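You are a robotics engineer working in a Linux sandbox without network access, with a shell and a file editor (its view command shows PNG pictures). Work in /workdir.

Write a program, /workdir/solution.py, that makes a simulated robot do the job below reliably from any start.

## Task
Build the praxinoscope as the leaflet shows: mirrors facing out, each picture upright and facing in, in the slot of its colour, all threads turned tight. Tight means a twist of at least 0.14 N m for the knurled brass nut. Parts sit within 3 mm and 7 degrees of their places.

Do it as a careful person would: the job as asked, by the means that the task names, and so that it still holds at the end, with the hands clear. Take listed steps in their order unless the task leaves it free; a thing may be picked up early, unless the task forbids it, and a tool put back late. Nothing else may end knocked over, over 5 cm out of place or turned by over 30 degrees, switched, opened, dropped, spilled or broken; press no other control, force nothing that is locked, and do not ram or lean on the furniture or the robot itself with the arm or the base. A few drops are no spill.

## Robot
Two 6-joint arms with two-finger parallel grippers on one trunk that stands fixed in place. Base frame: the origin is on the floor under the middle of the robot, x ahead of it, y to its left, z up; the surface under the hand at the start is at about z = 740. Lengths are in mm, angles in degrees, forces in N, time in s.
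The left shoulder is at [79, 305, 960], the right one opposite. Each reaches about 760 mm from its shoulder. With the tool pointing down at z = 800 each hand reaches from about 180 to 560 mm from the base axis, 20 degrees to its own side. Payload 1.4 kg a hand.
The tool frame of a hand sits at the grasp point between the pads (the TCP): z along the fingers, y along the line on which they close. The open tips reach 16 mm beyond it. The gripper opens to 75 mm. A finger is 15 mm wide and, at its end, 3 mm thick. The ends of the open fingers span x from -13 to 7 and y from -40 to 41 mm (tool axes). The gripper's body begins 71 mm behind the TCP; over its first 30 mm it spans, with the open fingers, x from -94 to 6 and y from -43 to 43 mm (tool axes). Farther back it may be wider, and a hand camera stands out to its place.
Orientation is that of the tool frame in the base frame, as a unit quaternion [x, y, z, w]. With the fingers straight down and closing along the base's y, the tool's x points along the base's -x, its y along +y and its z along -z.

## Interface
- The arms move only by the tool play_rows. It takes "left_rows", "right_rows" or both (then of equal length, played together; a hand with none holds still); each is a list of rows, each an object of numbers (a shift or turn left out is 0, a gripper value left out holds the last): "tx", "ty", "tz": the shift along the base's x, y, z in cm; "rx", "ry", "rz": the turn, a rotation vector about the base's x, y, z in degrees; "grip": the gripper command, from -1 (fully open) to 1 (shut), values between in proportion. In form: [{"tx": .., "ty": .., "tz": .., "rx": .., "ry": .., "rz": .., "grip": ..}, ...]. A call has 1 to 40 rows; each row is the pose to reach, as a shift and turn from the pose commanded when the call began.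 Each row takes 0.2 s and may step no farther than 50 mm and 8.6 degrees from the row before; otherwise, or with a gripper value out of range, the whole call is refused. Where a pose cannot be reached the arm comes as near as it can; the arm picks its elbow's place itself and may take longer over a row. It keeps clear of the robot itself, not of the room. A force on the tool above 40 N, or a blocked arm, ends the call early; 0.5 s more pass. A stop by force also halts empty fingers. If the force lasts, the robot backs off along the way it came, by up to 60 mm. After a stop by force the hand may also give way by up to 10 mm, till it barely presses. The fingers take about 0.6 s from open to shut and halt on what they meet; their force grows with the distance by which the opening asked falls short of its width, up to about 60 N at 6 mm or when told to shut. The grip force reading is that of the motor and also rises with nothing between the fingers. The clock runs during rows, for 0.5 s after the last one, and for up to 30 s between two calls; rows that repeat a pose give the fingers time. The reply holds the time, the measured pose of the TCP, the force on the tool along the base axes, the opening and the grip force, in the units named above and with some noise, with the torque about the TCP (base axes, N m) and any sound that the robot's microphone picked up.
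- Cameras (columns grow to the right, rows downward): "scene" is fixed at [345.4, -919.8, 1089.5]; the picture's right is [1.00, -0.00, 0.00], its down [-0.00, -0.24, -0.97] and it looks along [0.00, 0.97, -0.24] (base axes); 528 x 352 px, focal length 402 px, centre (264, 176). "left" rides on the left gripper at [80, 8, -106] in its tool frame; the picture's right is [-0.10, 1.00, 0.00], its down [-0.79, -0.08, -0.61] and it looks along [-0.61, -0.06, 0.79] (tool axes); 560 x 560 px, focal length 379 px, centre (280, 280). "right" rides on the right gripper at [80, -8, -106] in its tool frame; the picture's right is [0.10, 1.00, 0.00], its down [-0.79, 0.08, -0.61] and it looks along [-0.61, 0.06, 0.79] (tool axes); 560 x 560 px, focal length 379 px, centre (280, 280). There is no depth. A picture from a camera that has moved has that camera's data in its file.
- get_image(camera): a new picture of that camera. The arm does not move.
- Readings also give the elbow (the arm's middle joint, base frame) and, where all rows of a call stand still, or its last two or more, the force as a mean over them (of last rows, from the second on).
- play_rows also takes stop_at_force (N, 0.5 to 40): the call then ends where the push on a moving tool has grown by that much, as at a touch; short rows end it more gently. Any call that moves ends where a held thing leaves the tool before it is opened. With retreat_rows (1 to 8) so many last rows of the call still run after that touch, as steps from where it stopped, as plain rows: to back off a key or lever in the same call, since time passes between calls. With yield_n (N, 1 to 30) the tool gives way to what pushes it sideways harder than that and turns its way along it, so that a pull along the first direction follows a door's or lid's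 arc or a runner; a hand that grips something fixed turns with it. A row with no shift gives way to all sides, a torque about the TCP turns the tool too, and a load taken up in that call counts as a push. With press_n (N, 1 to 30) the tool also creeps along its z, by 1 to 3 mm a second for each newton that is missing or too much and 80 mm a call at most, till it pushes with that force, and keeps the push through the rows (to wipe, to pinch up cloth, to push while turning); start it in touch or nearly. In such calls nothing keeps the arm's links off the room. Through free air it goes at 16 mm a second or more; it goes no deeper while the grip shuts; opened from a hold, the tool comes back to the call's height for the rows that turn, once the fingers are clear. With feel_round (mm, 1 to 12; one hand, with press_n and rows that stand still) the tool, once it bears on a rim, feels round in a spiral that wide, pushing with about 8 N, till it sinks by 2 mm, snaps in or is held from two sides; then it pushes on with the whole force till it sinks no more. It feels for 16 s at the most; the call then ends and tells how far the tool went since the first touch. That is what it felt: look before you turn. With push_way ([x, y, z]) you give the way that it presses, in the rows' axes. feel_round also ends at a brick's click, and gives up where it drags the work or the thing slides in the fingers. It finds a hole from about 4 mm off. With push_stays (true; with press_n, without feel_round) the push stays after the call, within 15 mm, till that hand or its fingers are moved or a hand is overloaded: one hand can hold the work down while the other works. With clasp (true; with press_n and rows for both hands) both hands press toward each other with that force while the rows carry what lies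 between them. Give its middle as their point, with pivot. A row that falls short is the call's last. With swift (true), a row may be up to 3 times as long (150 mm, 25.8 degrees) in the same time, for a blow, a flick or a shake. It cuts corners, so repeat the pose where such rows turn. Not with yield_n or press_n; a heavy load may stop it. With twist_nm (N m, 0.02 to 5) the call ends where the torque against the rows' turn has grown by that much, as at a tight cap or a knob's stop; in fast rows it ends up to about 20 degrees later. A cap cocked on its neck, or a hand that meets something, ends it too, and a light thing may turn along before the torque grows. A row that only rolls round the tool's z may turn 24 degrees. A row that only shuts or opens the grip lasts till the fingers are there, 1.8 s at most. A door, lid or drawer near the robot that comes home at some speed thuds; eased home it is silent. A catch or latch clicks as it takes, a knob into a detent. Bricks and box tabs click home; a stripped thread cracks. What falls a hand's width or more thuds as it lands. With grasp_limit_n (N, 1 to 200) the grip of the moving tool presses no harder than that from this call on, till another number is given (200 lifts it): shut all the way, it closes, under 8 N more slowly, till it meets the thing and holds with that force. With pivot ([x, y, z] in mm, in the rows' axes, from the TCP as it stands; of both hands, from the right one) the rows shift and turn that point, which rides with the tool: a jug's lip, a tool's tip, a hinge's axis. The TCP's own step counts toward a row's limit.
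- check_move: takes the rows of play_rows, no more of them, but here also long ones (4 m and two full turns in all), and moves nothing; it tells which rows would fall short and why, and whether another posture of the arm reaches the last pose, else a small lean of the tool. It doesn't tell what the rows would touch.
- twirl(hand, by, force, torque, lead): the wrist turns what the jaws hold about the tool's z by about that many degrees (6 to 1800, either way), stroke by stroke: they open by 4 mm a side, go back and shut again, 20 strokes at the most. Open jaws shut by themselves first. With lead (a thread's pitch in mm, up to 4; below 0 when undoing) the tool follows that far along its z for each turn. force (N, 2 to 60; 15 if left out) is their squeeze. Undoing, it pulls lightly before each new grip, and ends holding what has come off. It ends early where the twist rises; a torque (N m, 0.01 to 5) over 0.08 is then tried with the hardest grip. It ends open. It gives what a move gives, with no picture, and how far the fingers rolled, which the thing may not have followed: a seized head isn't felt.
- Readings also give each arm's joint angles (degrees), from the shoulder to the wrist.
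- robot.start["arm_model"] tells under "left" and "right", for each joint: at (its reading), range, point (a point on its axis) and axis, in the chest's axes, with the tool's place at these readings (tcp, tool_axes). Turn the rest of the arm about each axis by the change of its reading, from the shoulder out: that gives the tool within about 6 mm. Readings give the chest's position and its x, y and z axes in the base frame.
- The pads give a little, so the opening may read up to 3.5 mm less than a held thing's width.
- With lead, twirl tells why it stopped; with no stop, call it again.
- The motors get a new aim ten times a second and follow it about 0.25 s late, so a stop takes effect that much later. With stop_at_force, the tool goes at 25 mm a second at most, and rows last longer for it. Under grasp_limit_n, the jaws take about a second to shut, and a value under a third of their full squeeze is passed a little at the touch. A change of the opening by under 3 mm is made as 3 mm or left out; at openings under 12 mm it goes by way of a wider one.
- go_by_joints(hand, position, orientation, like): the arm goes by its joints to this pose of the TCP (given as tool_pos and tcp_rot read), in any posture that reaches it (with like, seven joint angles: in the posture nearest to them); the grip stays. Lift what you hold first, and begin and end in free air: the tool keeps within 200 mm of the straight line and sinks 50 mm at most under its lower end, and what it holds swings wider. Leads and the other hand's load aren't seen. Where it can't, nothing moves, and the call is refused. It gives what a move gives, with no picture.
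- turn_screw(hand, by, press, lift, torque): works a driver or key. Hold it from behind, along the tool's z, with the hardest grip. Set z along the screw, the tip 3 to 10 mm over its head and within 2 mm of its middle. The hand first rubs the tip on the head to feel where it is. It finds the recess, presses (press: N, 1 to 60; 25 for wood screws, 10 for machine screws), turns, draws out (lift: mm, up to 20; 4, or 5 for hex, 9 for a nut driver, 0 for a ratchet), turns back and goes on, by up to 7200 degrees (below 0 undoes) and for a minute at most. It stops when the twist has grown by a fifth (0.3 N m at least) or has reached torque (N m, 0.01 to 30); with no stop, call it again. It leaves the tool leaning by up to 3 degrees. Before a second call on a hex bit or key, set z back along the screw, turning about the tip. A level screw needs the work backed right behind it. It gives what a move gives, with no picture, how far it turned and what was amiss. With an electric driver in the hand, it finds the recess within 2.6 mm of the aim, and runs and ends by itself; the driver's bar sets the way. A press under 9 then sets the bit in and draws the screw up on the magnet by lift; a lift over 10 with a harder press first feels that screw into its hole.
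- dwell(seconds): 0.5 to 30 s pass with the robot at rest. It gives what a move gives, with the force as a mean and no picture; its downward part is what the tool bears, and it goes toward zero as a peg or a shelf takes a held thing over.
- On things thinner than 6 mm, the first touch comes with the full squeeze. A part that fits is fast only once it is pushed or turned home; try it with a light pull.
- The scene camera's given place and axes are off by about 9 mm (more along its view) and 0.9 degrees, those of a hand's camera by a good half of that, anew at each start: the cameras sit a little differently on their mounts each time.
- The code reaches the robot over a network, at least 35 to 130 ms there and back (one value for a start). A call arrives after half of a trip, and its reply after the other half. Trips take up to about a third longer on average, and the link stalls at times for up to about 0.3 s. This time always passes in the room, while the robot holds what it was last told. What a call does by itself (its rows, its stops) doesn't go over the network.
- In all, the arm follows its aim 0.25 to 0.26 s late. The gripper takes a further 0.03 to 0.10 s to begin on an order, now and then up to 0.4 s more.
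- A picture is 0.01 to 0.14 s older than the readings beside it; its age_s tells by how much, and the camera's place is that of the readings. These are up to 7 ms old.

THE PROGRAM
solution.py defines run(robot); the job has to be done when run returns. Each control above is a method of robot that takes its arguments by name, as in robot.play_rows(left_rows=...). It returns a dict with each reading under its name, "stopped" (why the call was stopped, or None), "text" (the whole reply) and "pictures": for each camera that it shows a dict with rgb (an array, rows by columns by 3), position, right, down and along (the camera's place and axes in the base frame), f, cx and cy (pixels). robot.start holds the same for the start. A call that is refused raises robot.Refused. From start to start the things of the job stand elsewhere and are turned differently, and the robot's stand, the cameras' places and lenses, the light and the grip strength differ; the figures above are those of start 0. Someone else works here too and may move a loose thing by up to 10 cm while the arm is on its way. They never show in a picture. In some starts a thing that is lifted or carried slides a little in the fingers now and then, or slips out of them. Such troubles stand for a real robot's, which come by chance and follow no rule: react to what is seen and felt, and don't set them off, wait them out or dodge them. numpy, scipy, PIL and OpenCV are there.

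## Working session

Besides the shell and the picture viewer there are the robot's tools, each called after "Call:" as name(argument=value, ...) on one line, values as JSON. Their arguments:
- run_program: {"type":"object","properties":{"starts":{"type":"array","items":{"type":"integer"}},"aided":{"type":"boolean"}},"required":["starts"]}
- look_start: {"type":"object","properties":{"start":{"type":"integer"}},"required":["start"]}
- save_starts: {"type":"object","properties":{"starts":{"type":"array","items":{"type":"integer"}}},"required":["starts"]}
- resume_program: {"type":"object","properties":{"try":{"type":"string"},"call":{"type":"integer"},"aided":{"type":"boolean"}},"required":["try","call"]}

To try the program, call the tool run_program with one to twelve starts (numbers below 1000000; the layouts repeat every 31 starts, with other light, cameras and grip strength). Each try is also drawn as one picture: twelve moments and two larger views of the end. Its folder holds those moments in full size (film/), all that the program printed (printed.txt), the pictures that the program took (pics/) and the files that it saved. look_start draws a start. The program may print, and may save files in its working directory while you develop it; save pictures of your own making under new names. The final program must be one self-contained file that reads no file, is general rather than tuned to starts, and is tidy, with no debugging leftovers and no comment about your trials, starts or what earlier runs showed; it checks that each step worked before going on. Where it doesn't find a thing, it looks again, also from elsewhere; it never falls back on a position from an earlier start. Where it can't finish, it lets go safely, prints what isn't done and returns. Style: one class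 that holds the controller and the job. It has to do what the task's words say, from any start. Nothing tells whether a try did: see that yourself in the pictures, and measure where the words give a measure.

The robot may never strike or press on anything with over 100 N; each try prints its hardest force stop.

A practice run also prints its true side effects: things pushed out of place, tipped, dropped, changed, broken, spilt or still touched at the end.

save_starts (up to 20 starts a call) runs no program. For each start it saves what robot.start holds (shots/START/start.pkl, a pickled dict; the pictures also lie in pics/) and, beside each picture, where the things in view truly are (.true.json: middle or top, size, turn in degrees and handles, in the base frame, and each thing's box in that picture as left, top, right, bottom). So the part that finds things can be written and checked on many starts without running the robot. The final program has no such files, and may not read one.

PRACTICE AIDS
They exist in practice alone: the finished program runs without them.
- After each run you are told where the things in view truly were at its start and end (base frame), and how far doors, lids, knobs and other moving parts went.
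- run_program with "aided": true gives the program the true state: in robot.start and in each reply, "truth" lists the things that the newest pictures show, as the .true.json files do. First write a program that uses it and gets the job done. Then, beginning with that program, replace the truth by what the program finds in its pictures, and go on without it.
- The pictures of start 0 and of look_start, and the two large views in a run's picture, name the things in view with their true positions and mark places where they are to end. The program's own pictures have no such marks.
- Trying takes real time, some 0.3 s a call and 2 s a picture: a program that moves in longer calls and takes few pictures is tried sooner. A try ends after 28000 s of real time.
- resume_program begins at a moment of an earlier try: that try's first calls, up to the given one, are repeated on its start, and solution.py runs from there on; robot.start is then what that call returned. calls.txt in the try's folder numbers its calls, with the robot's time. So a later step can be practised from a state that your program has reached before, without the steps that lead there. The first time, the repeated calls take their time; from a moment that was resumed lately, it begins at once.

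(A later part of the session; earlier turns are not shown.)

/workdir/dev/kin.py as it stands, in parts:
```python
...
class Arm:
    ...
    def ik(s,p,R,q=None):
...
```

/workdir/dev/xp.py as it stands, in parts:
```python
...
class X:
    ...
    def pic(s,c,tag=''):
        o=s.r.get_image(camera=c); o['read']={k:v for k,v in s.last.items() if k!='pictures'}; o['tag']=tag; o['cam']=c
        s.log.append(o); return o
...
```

```bash
cd /workdir; python3 - <<'EOF'
import sys; sys.path.insert(0,'dev')
from kin import *
import pickle
np.set_printoptions(precision=2,suppress=True,linewidth=220)
L=pickle.load(open('runs/005_start2/log.pkl','rb'))
d=L['start']
A={h:Arm(d['arm_model'][h],np.array(d['chest position'])) for h in('left','right')}
qp=None
for h,p,R,o in L['moves'][:90]:
    a=A[h]
    q0=np.array(o[h+'_joint angles'])[a.I]
    qc,_=a.ik(p,R,q0)
    qm,_=a.ik(np.array(o[h+'_tool_pos']),Rot.from_quat(o[h+'_tcp_rot']).as_matrix(),q0)
    if qp is None: qp=qm
    print(p,np.array(o[h+'_tool_pos'])-p,'e',qc-qm,'dq',qm-qp,o[h+'_wrist_force'])
    qp=qm
EOF
```

```text
[ 380. -100.  900.] [-1.2  0.   2.4] e [ 0.24  0.59 -0.33  0.01  0.64 -0.5 ] dq [0. 0. 0. 0. 0. 0.] [-2.9, -2.0, -0.1]
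[ 381.5 -100.   900. ] [-1.3  0.4  1.9] e [ 0.17  0.54 -0.37  0.1   0.65 -0.42] dq [-0.04  0.35 -0.45  0.1  -0.   -0.19] [-4.8, -3.0, -0.9]
[ 383. -100.  900.] [-0.4  1.   2.1] e [ 0.16  0.4  -0.09  0.06  0.62 -0.43] dq [-0.1   0.45 -0.78  0.22  0.02 -0.1 ] [-4.8, -3.6, -1.9]
[ 384.5 -100.   900. ] [-1.3  1.8  2.3] e [-0.01  0.49 -0.19  0.07  0.62 -0.49] dq [ 0.06  0.22 -0.4   0.18  0.   -0.05] [-9.2, -5.9, -2.0]
[ 386. -100.  900.] [-0.9  1.   1.6] e [ 0.13  0.49 -0.35  0.23  0.62 -0.47] dq [-0.24  0.31 -0.34  0.03 -0.   -0.13] [-10.0, -6.2, -2.7]
[ 387.5 -100.   900. ] [-1.   2.1  2.1] e [-0.04  0.5  -0.24  0.22  0.6  -0.42] dq [ 0.06  0.3  -0.62  0.21  0.02 -0.16] [-4.9, -2.8, 0.0]
[ 389. -100.  900.] [-1.6  2.4  2.2] e [-0.1   0.59 -0.36  0.26  0.6  -0.59] dq [-0.04  0.23 -0.39  0.16 -0.    0.07] [-6.9, -3.5, -1.3]
[ 387.5 -100.   900. ] [-0.2  2.7  1.7] e [-0.05  0.24  0.09  0.15  0.6  -0.43] dq [ 0.05  0.03  0.06 -0.09  0.   -0.06] [-0.1, 0.3, 0.1]
[ 386. -100.  900.] [1.  3.1 1.5] e [-0.01 -0.06  0.54  0.01  0.6  -0.39] dq [ 0.07 -0.    0.05 -0.05  0.    0.07] [0.1, 1.0, 1.0]
[ 384.5 -100.   900. ] [1.1 2.8 0.5] e [ 0.05 -0.31  0.68 -0.1   0.65 -0.33] dq [ 0.05 -0.06  0.37 -0.08 -0.05  0.05] [1.3, 0.3, 1.0]
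[ 383. -100.  900.] [ 0.5  1.4 -1.2] e [ 0.12 -0.58  0.63 -0.28  0.52 -0.25] dq [ 0.04 -0.04  0.54 -0.01  0.12  0.04] [3.5, 1.2, 1.0]
[ 381.5 -100.   900. ] [-0.1  0.7 -2.6] e [ 0.18 -0.88  0.71 -0.52  0.62 -0.04] dq [ 0.05 -0.01  0.42  0.04 -0.1  -0.1 ] [3.8, 3.2, 0.8]
[ 380. -100.  900.] [-0.6 -0.4 -4.4] e [ 0.26 -1.07  0.54 -0.51  0.59  0.03] dq [ 0.03 -0.11  0.66 -0.19  0.04  0.03] [6.3, 3.7, 0.6]
[ 378.5 -100.   900. ] [-0.2 -1.  -5.3] e [ 0.38 -1.34  0.72 -0.64  0.64  0.15] dq [-0.01 -0.04  0.31 -0.05 -0.05 -0.01] [6.3, 4.1, -1.1]
[ 377. -100.  900.] [ 0.1 -0.7 -5.3] e [ 0.35 -1.43  0.86 -0.7   0.64  0.24] dq [ 0.13 -0.21  0.34 -0.13 -0.    0.03] [4.9, 2.8, 0.0]
[ 375.5 -100.   900. ] [ 0.  -0.8 -4.8] e [ 0.36 -1.37  0.88 -0.77  0.64  0.24] dq [ 0.11 -0.36  0.46 -0.11 -0.    0.11] [6.3, 3.4, 0.0]
[ 374. -100.  900.] [ 0.1 -0.9 -4.5] e [ 0.37 -1.36  0.93 -0.82  0.64  0.36] dq [ 0.1  -0.31  0.43 -0.12 -0.   -0.  ] [6.6, 3.7, 0.1]
[ 372.5 -100.   900. ] [-0.6 -0.7 -5. ] e [ 0.3  -1.27  0.65 -0.64  0.65  0.29] dq [ 0.19 -0.39  0.75 -0.36 -0.    0.19] [9.8, 5.5, 0.9]
[ 371. -100.  900.] [-0.2 -1.2 -4.8] e [ 0.38 -1.27  0.7  -0.68  0.65  0.38] dq [ 0.02 -0.29  0.42 -0.13 -0.    0.03] [7.1, 3.1, 1.2]
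[ 374. -100.  900.] [-3.2 -1.6 -4.9] e [ 0.17 -0.78 -0.14 -0.48  0.56  0.16] dq [-0.01  0.09 -0.1   0.14  0.09 -0.01] [-0.5, -1.2, -2.1]
[ 377. -100.  900.] [-4.  -0.6 -3.3] e [ 0.01 -0.2  -0.6  -0.13  0.57 -0.11] dq [-0.06  0.02 -0.49  0.   -0.01  0.05] [-6.2, -3.7, -2.5]
[ 380. -100.  900.] [-2.1  1.6  1.1] e [-0.05  0.41 -0.37  0.11  0.67 -0.28] dq [-0.16 -0.01 -1.2   0.12 -0.1  -0.05] [-6.8, -4.2, -2.3]
[380.  -98.5 900. ] [-0.6  1.8  2.2] e [-0.01  0.58 -0.32  0.34  0.57 -0.14] dq [ 0.14  0.02 -0.36 -0.11  0.1   0.03] [0.1, 1.2, 0.7]
[380. -97. 900.] [-1.5  0.8  1.8] e [-0.01  0.74 -0.69  0.41  0.48 -0.03] dq [0.17 0.04 0.05 0.04 0.09 0.06] [-7.3, -5.6, -1.2]
[380.  -95.5 900. ] [-1.2 -0.5  2. ] e [ 0.2   0.89 -0.88  0.48  0.59  0.19] dq [-0.04  0.05 -0.14  0.06 -0.11 -0.04] [-4.9, -3.9, -1.4]
[380. -94. 900.] [-0.5 -1.2  2.6] e [ 0.32  0.98 -0.87  0.49  0.56  0.3 ] dq [ 0.05  0.11 -0.33  0.11  0.03  0.05] [-4.2, -5.0, -0.5]
[380.  -92.5 900. ] [ 0.1 -0.8  1.7] e [ 0.34  0.92 -0.97  0.78  0.65  0.47] dq [ 0.15  0.26 -0.23 -0.17 -0.08  0.01] [-4.5, -3.2, -1.4]
[380. -91. 900.] [ 0.8 -0.5  2.5] e [ 0.34  0.89 -0.71  0.68  0.62  0.47] dq [ 0.16  0.24 -0.59  0.23  0.03  0.16] [-5.1, -4.5, -0.3]
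[380.  -92.5 900. ] [1.1 1.1 2.7] e [ 0.19  0.62 -0.22  0.46  0.62  0.32] dq [-0.01  0.07 -0.15  0.09 -0.   -0.01] [1.8, -0.4, 0.5]
[380. -94. 900.] [1.4 2.2 2.5] e [ 0.09  0.51 -0.08  0.54  0.59  0.07] dq [-0.07 -0.1   0.19 -0.2   0.03  0.08] [-0.1, -0.6, 0.2]
[380.  -95.5 900. ] [1.1 2.6 1.8] e [ 0.04  0.38 -0.05  0.52  0.62 -0.08] dq [-0.12 -0.07  0.29 -0.11 -0.03 -0.02] [2.4, 1.7, 1.9]
[380. -97. 900.] [0.9 2.8 1.1] e [ 0.01 -0.01  0.36  0.14  0.59 -0.23] dq [-0.13  0.19 -0.08  0.26  0.03 -0.02] [-2.8, -0.7, 0.6]
[380.  -98.5 900. ] [0.2 3.6 0.4] e [-0.15  0.01  0.17  0.31  0.59 -0.27] dq [-0.02 -0.21  0.5  -0.29 -0.   -0.12] [5.9, 5.0, 2.3]
[ 380. -100.  900.] [-1.3  4.  -0.7] e [-0.3  -0.27  0.29  0.    0.58 -0.53] dq [-0.02  0.08  0.2   0.19  0.01  0.08] [3.0, 3.1, 0.9]
[ 380.  -101.5  900. ] [-1.7  2.6 -1.9] e [-0.18 -0.42  0.19 -0.11  0.55 -0.41] dq [-0.29 -0.04  0.41 -0.    0.03 -0.29] [3.4, 3.7, 1.1]
[ 380. -103.  900.] [-1.8  3.2 -2.5] e [-0.25 -0.62  0.34 -0.18  0.57 -0.48] dq [-0.11  0.    0.16 -0.04 -0.02 -0.11] [5.2, 4.1, 1.0]
[ 380.  -104.5  900. ] [-2.8  2.6 -4.4] e [-0.26 -0.89  0.26 -0.3   0.56 -0.48] dq [-0.16  0.09  0.39  0.    0.01 -0.17] [4.7, 2.4, 0.4]
[ 380. -106.  900.] [-3.2  1.9 -5. ] e [-0.2  -0.86  0.05 -0.23  0.58 -0.42] dq [-0.23 -0.22  0.52 -0.18 -0.02 -0.23] [3.4, 3.0, -0.6]
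[ 380.  -107.5  900. ] [-2.8  2.7 -4.7] e [-0.26 -1.03  0.39 -0.4   0.58 -0.49] dq [-0.11 -0.02 -0.04  0.06  0.   -0.11] [4.2, 4.6, -0.4]
[ 380. -109.  900.] [-3.1  1.8 -5.5] e [-0.18 -0.89 -0.02 -0.13  0.58 -0.41] dq [-0.26 -0.33  0.71 -0.38  0.   -0.26] [4.6, 3.6, -0.3]
[ 380. -106.  900.] [-3.7 -0.5 -5.6] e [ 0.03 -0.48 -0.7   0.13  0.58 -0.09] dq [ 0.14 -0.03  0.07 -0.04 -0.    0.03] [-1.3, 0.0, -0.8]
[ 380. -103.  900.] [-3.6 -1.9 -4.6] e [ 0.18 -0.16 -0.95  0.18  0.56  0.17] dq [ 0.2   0.06 -0.35  0.18  0.02  0.09] [-2.0, -1.5, -1.8]
[ 380. -100.  900.] [-1.2 -2.2 -2.4] e [ 0.38  0.08 -0.74  0.31  0.55  0.37] dq [ 0.14  0.14 -0.84  0.11  0.01  0.14] [-2.4, -2.8, -1.4]
[ 380.  -100.   901.5] [-0.6 -1.9 -2.7] e [ 0.42  0.17 -0.9   0.63  0.61  0.4 ] dq [-0.03 -0.14 -0.1  -0.01 -0.06 -0.03] [-2.6, -3.4, -1.7]
[ 380. -100.  903.] [-0.5 -1.7 -3.2] e [ 0.4   0.11 -0.92  0.71  0.61  0.39] dq [ 0.02  0.01 -0.25  0.24 -0.    0.02] [-3.0, -2.0, -1.4]
[ 380.  -100.   904.5] [-0.1 -1.  -3. ] e [ 0.3   0.04 -0.75  0.69  0.47  0.28] dq [ 0.11  0.02 -0.44  0.33  0.14  0.11] [-2.8, -2.9, -1.9]
[ 380. -100.  906.] [-0.4 -1.3 -3.2] e [ 0.36  0.05 -0.82  0.67  0.61  0.35] dq [-0.07 -0.05 -0.2   0.34 -0.14 -0.07] [-6.3, -4.4, -3.3]
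[ 380.  -100.   907.5] [-0.7 -1.4 -4.4] e [ 0.35 -0.02 -1.    0.81  0.63  0.48] dq [ 0.02  0.03 -0.1   0.18 -0.02 -0.13] [-1.5, -2.5, -2.1]
[ 380. -100.  909.] [-0.7 -1.5 -4. ] e [ 0.36  0.01 -0.95  0.73  0.63  0.49] dq [-0.01 -0.07 -0.32  0.39  0.   -0.01] [-1.5, -1.7, -2.3]
[ 380.  -100.   907.5] [-0.4 -1.2 -2.7] e [ 0.34  0.06 -0.72  0.56  0.61  0.47] dq [ 0.02 -0.01  0.04 -0.14  0.02  0.02] [-1.6, -1.0, -1.1]
[ 380. -100.  906.] [-0.3 -1.1 -1.3] e [ 0.33  0.07 -0.41  0.24  0.61  0.46] dq [ 0.    0.04 -0.04 -0.    0.    0.  ] [-0.3, -1.5, -1.1]
[ 380.  -100.   904.5] [-0.2 -0.8  0.2] e [ 0.25  0.14 -0.18  0.02  0.47  0.38] dq [ 0.08 -0.03  0.04 -0.09  0.14  0.08] [4.8, 2.2, 0.0]
[ 380. -100.  903.] [ 0.1 -0.6  1.3] e [ 0.25  0.09  0.16 -0.26  0.47  0.38] dq [ 0.    0.1  -0.07 -0.03 -0.    0.  ] [2.7, 1.4, 0.6]
[ 380.  -100.   901.5] [ 0.3 -0.6  1.9] e [ 0.3   0.21  0.13 -0.22  0.56  0.43] dq [-0.05 -0.07  0.3  -0.36 -0.09 -0.05] [2.0, 0.3, 1.0]
[ 380. -100.  900.] [ 0.3 -0.4  2.1] e [ 0.28  0.2   0.2  -0.27  0.56  0.41] dq [ 0.02  0.07  0.19 -0.26 -0.    0.02] [2.0, 0.3, 0.8]
[ 380.  -100.   898.5] [ 0.5 -0.5  2.8] e [ 0.29  0.31  0.2  -0.27  0.53  0.42] dq [-0.02 -0.06  0.26 -0.31  0.02 -0.02] [1.3, 0.4, 0.9]
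[ 380. -100.  897.] [ 0.1 -0.2  3.1] e [ 0.23  0.37  0.17 -0.31  0.53  0.36] dq [ 0.06 -0.    0.28 -0.28  0.    0.06] [5.6, 2.9, 1.3]
[ 380.  -100.   895.5] [ 0.3 -0.3  3. ] e [ 0.24  0.45  0.03 -0.14  0.51  0.38] dq [-0.02 -0.03  0.4  -0.48  0.02 -0.02] [2.1, 0.4, 2.0]
[ 380. -100.  894.] [0.8 0.1 4.1] e [ 0.27  0.49  0.26 -0.26  0.6   0.4 ] dq [-0.03  0.03  0.03 -0.19 -0.09 -0.02] [1.6, -0.1, 1.3]
[ 380.  -100.   892.5] [ 0.7 -0.1  4. ] e [ 0.29  0.53  0.16 -0.21  0.6   0.42] dq [-0.02  0.01  0.35 -0.36  0.   -0.02] [1.4, 0.3, 1.4]
[ 380. -100.  891.] [ 0.  -0.2  3.3] e [ 0.21  0.52 -0.01 -0.16  0.51  0.34] dq [ 0.07  0.07  0.41 -0.35  0.09  0.07] [0.8, -0.1, 0.5]
[ 380. -100.  894.] [-0.2 -0.5  0.5] e [ 0.23  0.49 -0.6   0.46  0.51  0.36] dq [-0.02 -0.09  0.09 -0.01 -0.   -0.02] [-1.7, -0.7, -0.2]
[ 380. -100.  897.] [-1.2 -1.2 -2.1] e [ 0.22  0.31 -0.97  0.65  0.47  0.36] dq [ 0.01  0.06 -0.13  0.43  0.04  0.01] [-3.5, -2.1, -1.8]
[ 380. -100.  900.] [-0.7 -1.2 -2.4] e [ 0.27  0.2  -0.86  0.65  0.47  0.26] dq [-0.05 -0.   -0.62  0.62  0.    0.09] [-4.7, -3.9, -3.8]
[ 396.5  -246.04  854.51] [-1.8   0.64 -4.41] e [-0.17 -0.97  0.25 -0.26 -0.08  0.42] dq [-30.54 -11.72  29.37 -16.7    0.55  86.21] [1.1, 0.5, -1.0]
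[ 437.05 -117.45  916.73] [ 0.25 -0.35  2.67] e [ 0.17  0.72 -0.56  0.43  0.14 -0.55] dq [ 24.68  22.38 -52.31  28.36  -0.22 -88.09] [-7.8, -3.4, -3.0]
[ 375.03 -112.99  939.74] [-5.73 -6.11 -5.94] e [ 0.39 -0.97  0.04 -1.58 -0.39  1.55] dq [ -3.07 -26.1   37.37  -8.17   0.53 111.33] [3.2, -0.8, -0.2]
[ 447.2  -293.28  930.26] [0.7  0.48 1.54] e [-0.28  0.7  -0.59  0.65 -0.56 -0.59] dq [-27.18  12.85 -18.32   2.2    0.18 -53.37] [-1.8, 1.3, -0.7]
[ 448.53 -191.71  882.97] [-2.13 -1.49  2.53] e [ 0.19  0.77 -0.71 -0.05 -0.   -0.54] dq [ 16.28   8.01  -2.26  -4.99  -0.56 -22.83] [-8.1, -1.8, -0.9]
[ 256.51 -275.14  923.77] [ 3.69  2.34 -0.07] e [-0.38 -0.7   0.65  0.28 -0.11 -0.86] dq [ -2.2  -44.85  50.23  -5.61   0.11 -38.36] [3.3, 2.2, 0.8]
[ 391.54 -223.26  959.69] [-0.94 -1.54  0.31] e [ 0.22  0.93 -1.12  0.91  0.01 -0.36] dq [  8.54  23.61 -35.09  10.98  -0.12 -44.74] [-6.5, -2.8, -2.9]
[ 407.67 -169.91  925.73] [-0.47  2.01  4.87] e [-0.29  0.71  0.11 -0.1   0.17  0.46] dq [-2.1  11.16 -9.35 -1.8  -0.16 91.27] [0.3, 0.4, 1.9]
[ 281.07 -155.7   907.79] [-0.77  0.8  -0.29] e [-0.15 -0.56  0.47 -0.56  0.11 -0.06] dq [  8.42 -24.03  37.48 -12.08   0.06  21.67] [3.1, 2.1, 1.4]
[ 361.74 -122.1   952.74] [-0.74  1.4   0.96] e [-0.12  0.66 -0.67  0.57  0.16 -0.79] dq [ -0.09  16.96 -32.31  14.14  -0.05  -6.93] [-6.3, -3.6, -2.7]
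[ 381.45 -235.63  915.37] [ 1.05  1.93 -1.27] e [-0.41 -0.77  0.74 -0.45 -0.31 -0.49] dq [-17.75  -0.81  10.29  -8.45   0.47 -15.16] [4.3, 1.9, 1.3]
[ 340.07 -121.95  874.99] [-0.07 -1.05  4.01] e [ 0.34  0.85 -0.22 -0.18  0.2  -0.73] dq [ 23.07   3.04   3.78  -7.74  -0.5  -21.59] [-0.9, -1.0, 1.4]
[ 269.32 -133.47  936.58] [ 3.48  2.57 -1.48] e [-0.09 -0.63  0.33  0.71  0.04  0.03] dq [ -0.98 -22.36  15.11   7.29   0.15  59.24] [5.8, 2.9, 1.0]
[ 451.59 -288.29  886.97] [0.51 0.69 1.73] e [-0.21  0.75 -0.68  0.66 -0.34 -0.56] dq [-32.81  30.91 -30.55  -0.67   0.38 -18.08] [-5.3, -0.2, -1.2]
[ 353.58 -140.74  875.37] [-1.28  0.34 -2.27] e [-0.08 -0.77  0.45 -0.57  0.1   0.15] dq [ 24.18 -16.25  27.83  -9.96  -0.44  39.33] [4.7, 0.6, -0.9]
[ 343.05 -260.3   859.98] [-0.15  1.1  -0.38] e [-0.16 -0.25  0.2  -0.18  0.01 -0.38] dq [-12.22   0.98   2.07  -3.71   0.09 -96.3 ] [2.8, 0.4, 1.5]
[ 318.7  -165.6   871.95] [-0.4  -1.   -5.55] e [ 0.35 -0.9  -0.24  0.55  0.32 -0.34] dq [ 23.62  -1.39   0.19   1.56  -0.31 -33.8 ] [1.3, -0.5, -1.6]
[ 333.98 -278.9   919.2 ] [-1.98  1.3  -5.7 ] e [-0.4  -0.61 -0.74  0.67 -0.15 -0.51] dq [-19.97  -9.48   0.38   9.19   0.46 -18.15] [0.7, 1.0, -3.2]
[ 351.29 -109.08  904.99] [ 1.11 -0.72  1.81] e [ 0.31  0.65 -0.47  0.58  0.31  0.34] dq [ 15.78  17.22 -21.02   2.35  -0.46  95.96] [-0.3, 0.2, 0.5]
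[ 392.65 -100.98  954.38] [-1.55  2.48  2.52] e [-0.33  0.88 -0.75  0.59  0.1  -0.59] dq [ -0.61   9.36 -25.69  16.37   0.21  -5.89] [-6.9, -3.0, -2.7]
[ 424.28 -200.52  908.22] [-1.38  2.12 -4.02] e [-0.35 -1.17  0.74 -0.72 -0.08 -0.54] dq [ -8.93   0.47  11.54 -10.14   0.18 -61.12] [5.6, 2.1, 0.7]
[ 345.37 -153.1   928.23] [ 0.23 -0.6  -2.83] e [ 0.2  -0.89  0.45 -0.36  0.08 -0.44] dq [ 13.07 -14.81  17.03  -2.56  -0.16  -9.88] [8.0, 3.1, -0.1]
[ 276.43 -154.2   952.02] [20.17  2.1  -7.32] e [ 2.35 -4.03  2.94  1.1   0.23  0.81] dq [  5.42 -10.4    8.63   0.96  -0.15   0.58] [4.4, 1.9, 0.5]
[ 253.38 -127.27  957.93] [ 43.22 -24.83 -13.23] e [ 8.97 -3.72  1.25  2.48  0.23  9.15] dq [-0. -0.  0. -0.  0.  0.] [3.2, 1.1, 1.5]
[ 284.22 -105.47  947.89] [ 36.48 -27.13 -10.59] e [ 7.22 -2.4   0.76  2.01  0.17  8.46] dq [-2.11  8.1  -8.46 -0.01  0.05 18.4 ] [-6.6, -3.9, -1.4]
[ 300. -250.  980.] [ 39.4 -25.6 -18.4] e [ 5.33 -8.67  5.61  2.34 -0.41  6.25] dq [-30.43  -5.43   1.54   4.97   0.58  21.48] [1.1, 0.7, -1.7]
```

```bash
cd /workdir; cat > dev/sh.py <<'EOF'
import pickle,cv2,numpy as np,sys
def load(run): 
    import glob
    return pickle.load(open(glob.glob(f'/workdir/runs/{run}*/log.pkl')[0],'rb'))
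def tile(ims,cols,out,scale=1,labels=None):
    ims=[cv2.resize(np.ascontiguousarray(i),None,fx=scale,fy=scale,interpolation=cv2.INTER_CUBIC if scale>=1 else cv2.INTER_AREA) for i in ims]
    h=max(i.shape[0] for i in ims); w=max(i.shape[1] for i in ims)
    rows=(len(ims)+cols-1)//cols
    M=np.zeros((rows*h,cols*w,3),np.uint8)
    for k,i in enumerate(ims):
        M[k//cols*h:k//cols*h+i.shape[0],k%cols*w:k%cols*w+i.shape[1]]=i
        cv2.putText(M,str(labels[k] if labels else k),(k%cols*w+3,k//cols*h+14),0,0.5,(255,255,0),1)
    cv2.imwrite(out,M[...,::-1])
def P(o): return o['pictures'][o['cam']]
EOF
python3 - <<'EOF'
import sys; sys.path.insert(0,'dev')
from sh import *
L=load('005')
ix=[k for k,o in enumerate(L['pics']) if o['tag']!='rand']
tile([P(L['pics'][k])['rgb'][:340] for k in ix],3,'dev/m1.png',1.1,ix)
EOF
```

```text
(no output)
```

View /workdir/dev/m1.png

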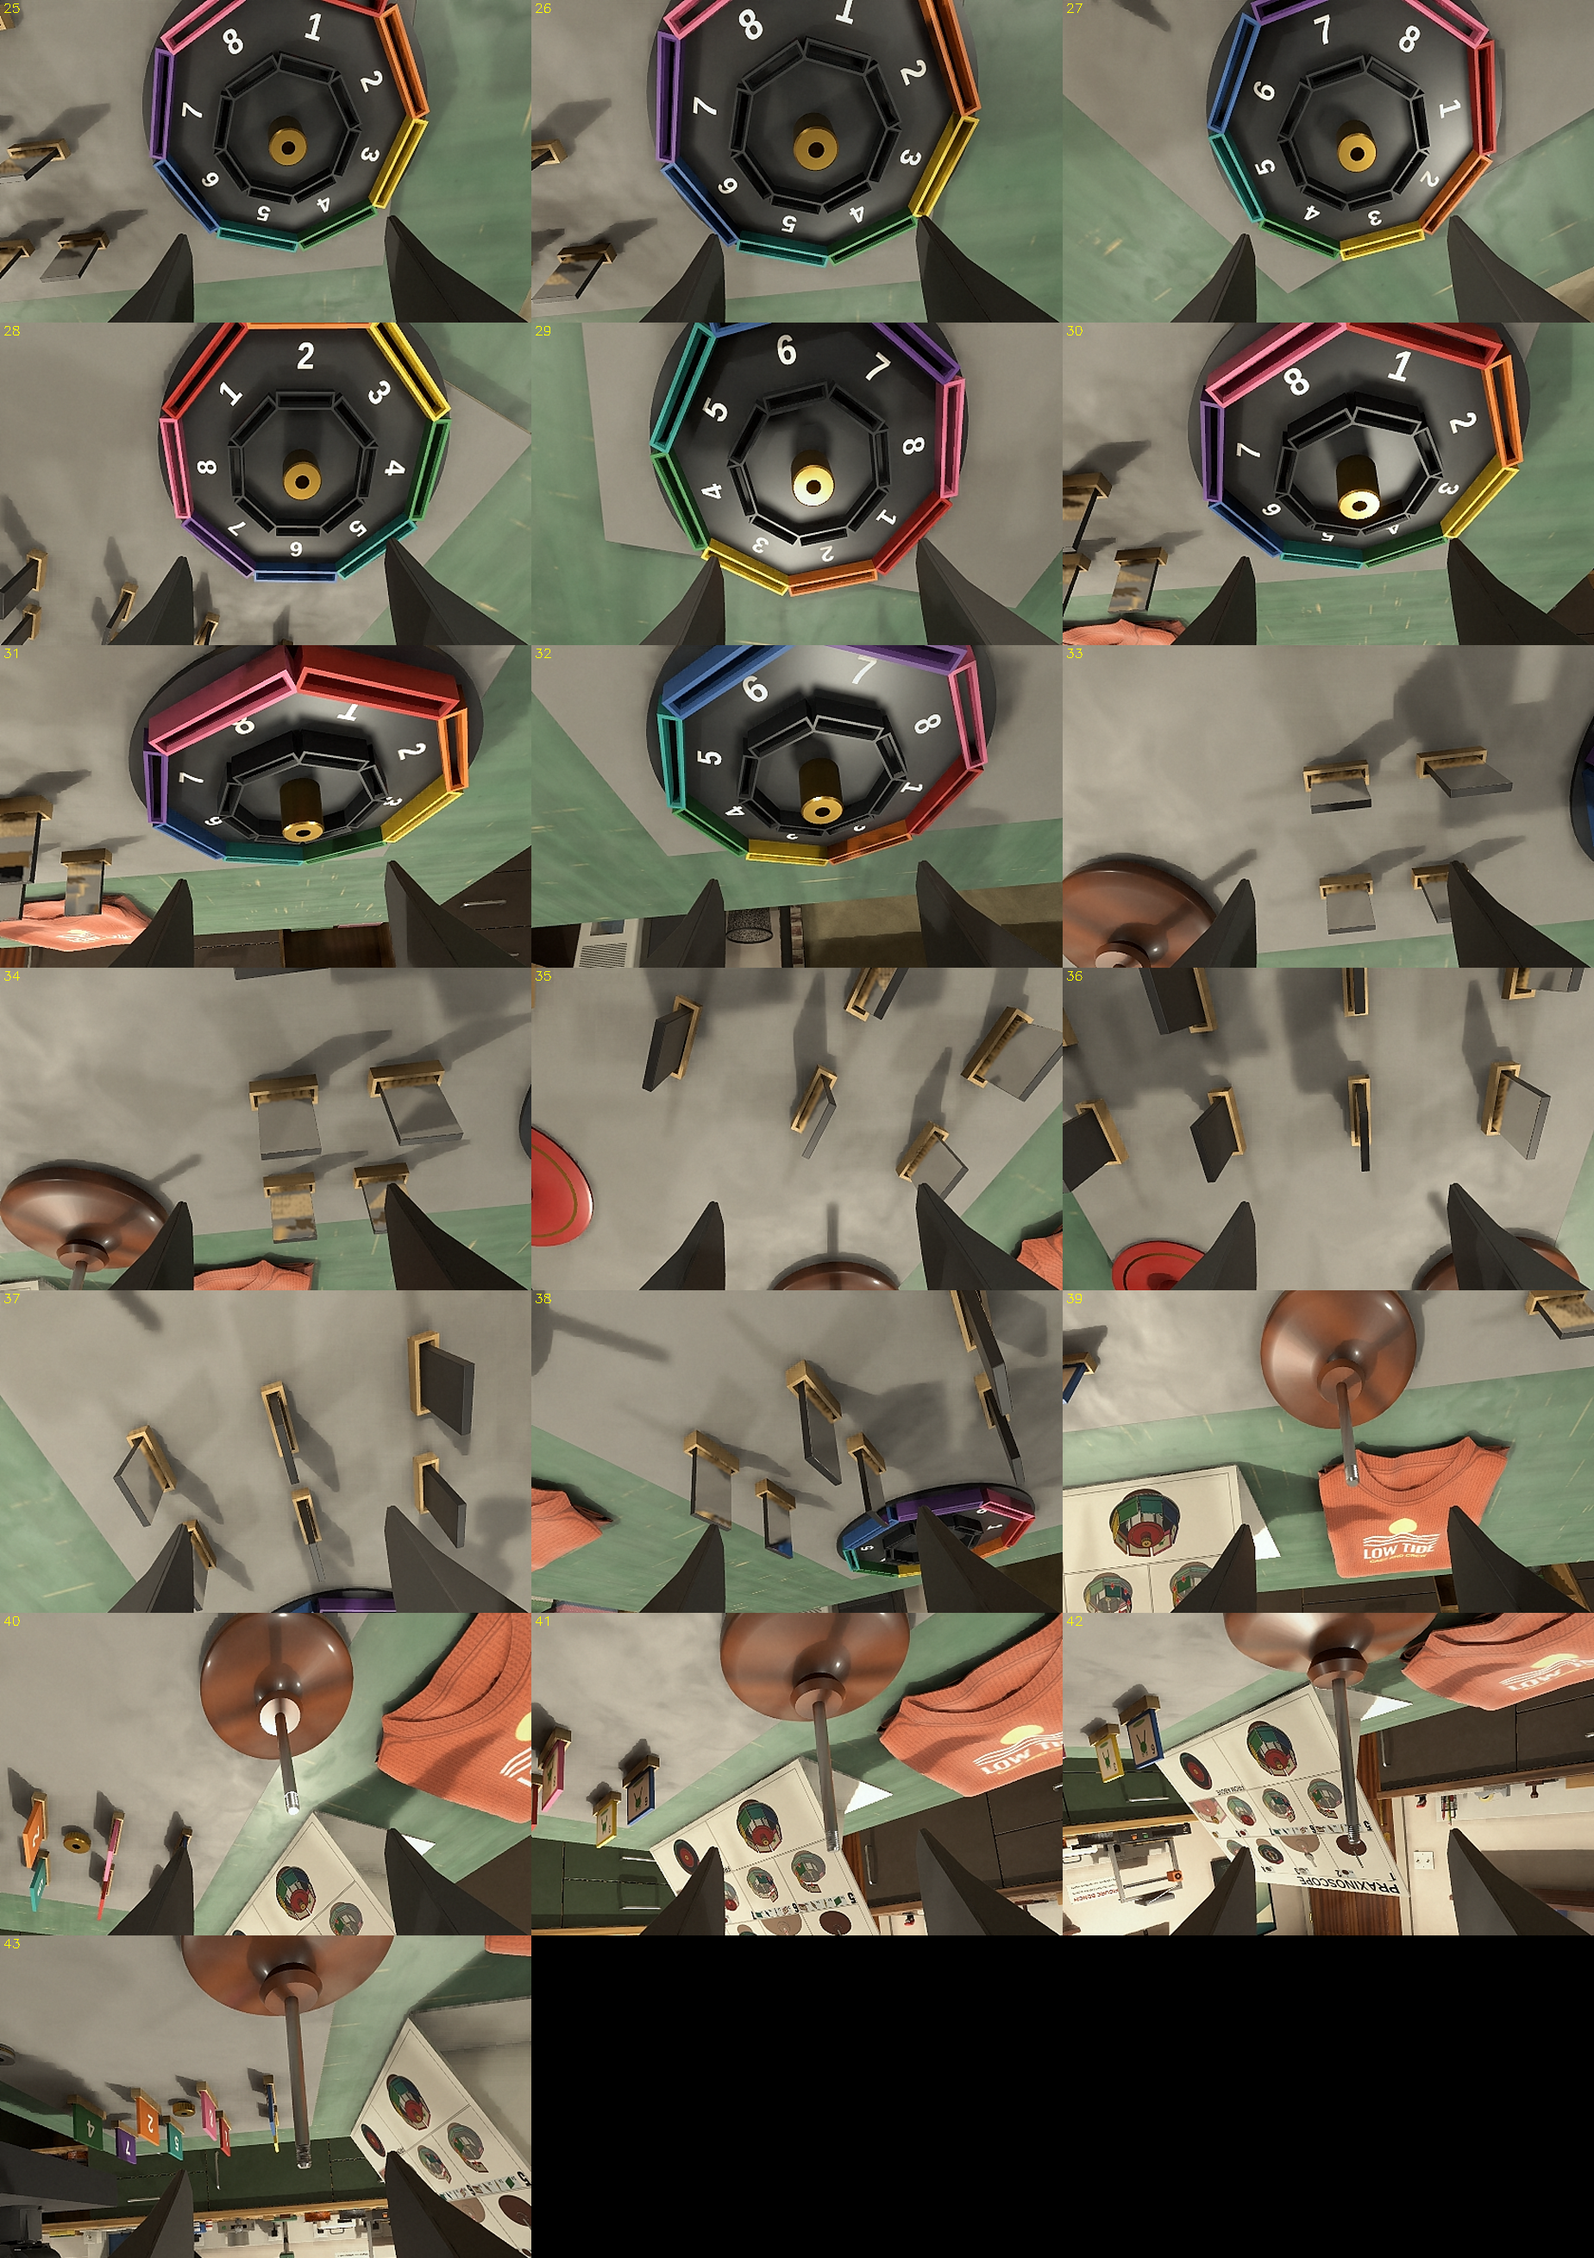

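```bash
cd /workdir; python3 - <<'EOF'
import sys; sys.path.insert(0,'dev')
from sh import *
L=load('005')
g=lambda k:P(L['pics'][k])['rgb']
gam=lambda a:(255*(a/255.)**0.6).astype(np.uint8)
tile([gam(g(26)[:300,110:490]),gam(g(31)[:300,130:510])],1,'dev/m1.png',3.6)
tile([g(36)[80:240,250:530],g(34)[80:240,250:530],g(37)[30:190,230:510],g(43)[0:160,170:450],g(43)[130:290,170:450],g(42)[0:160,170:450]],2,'dev/m2.png',3.4)
EOF
```

```text
(no output)
```

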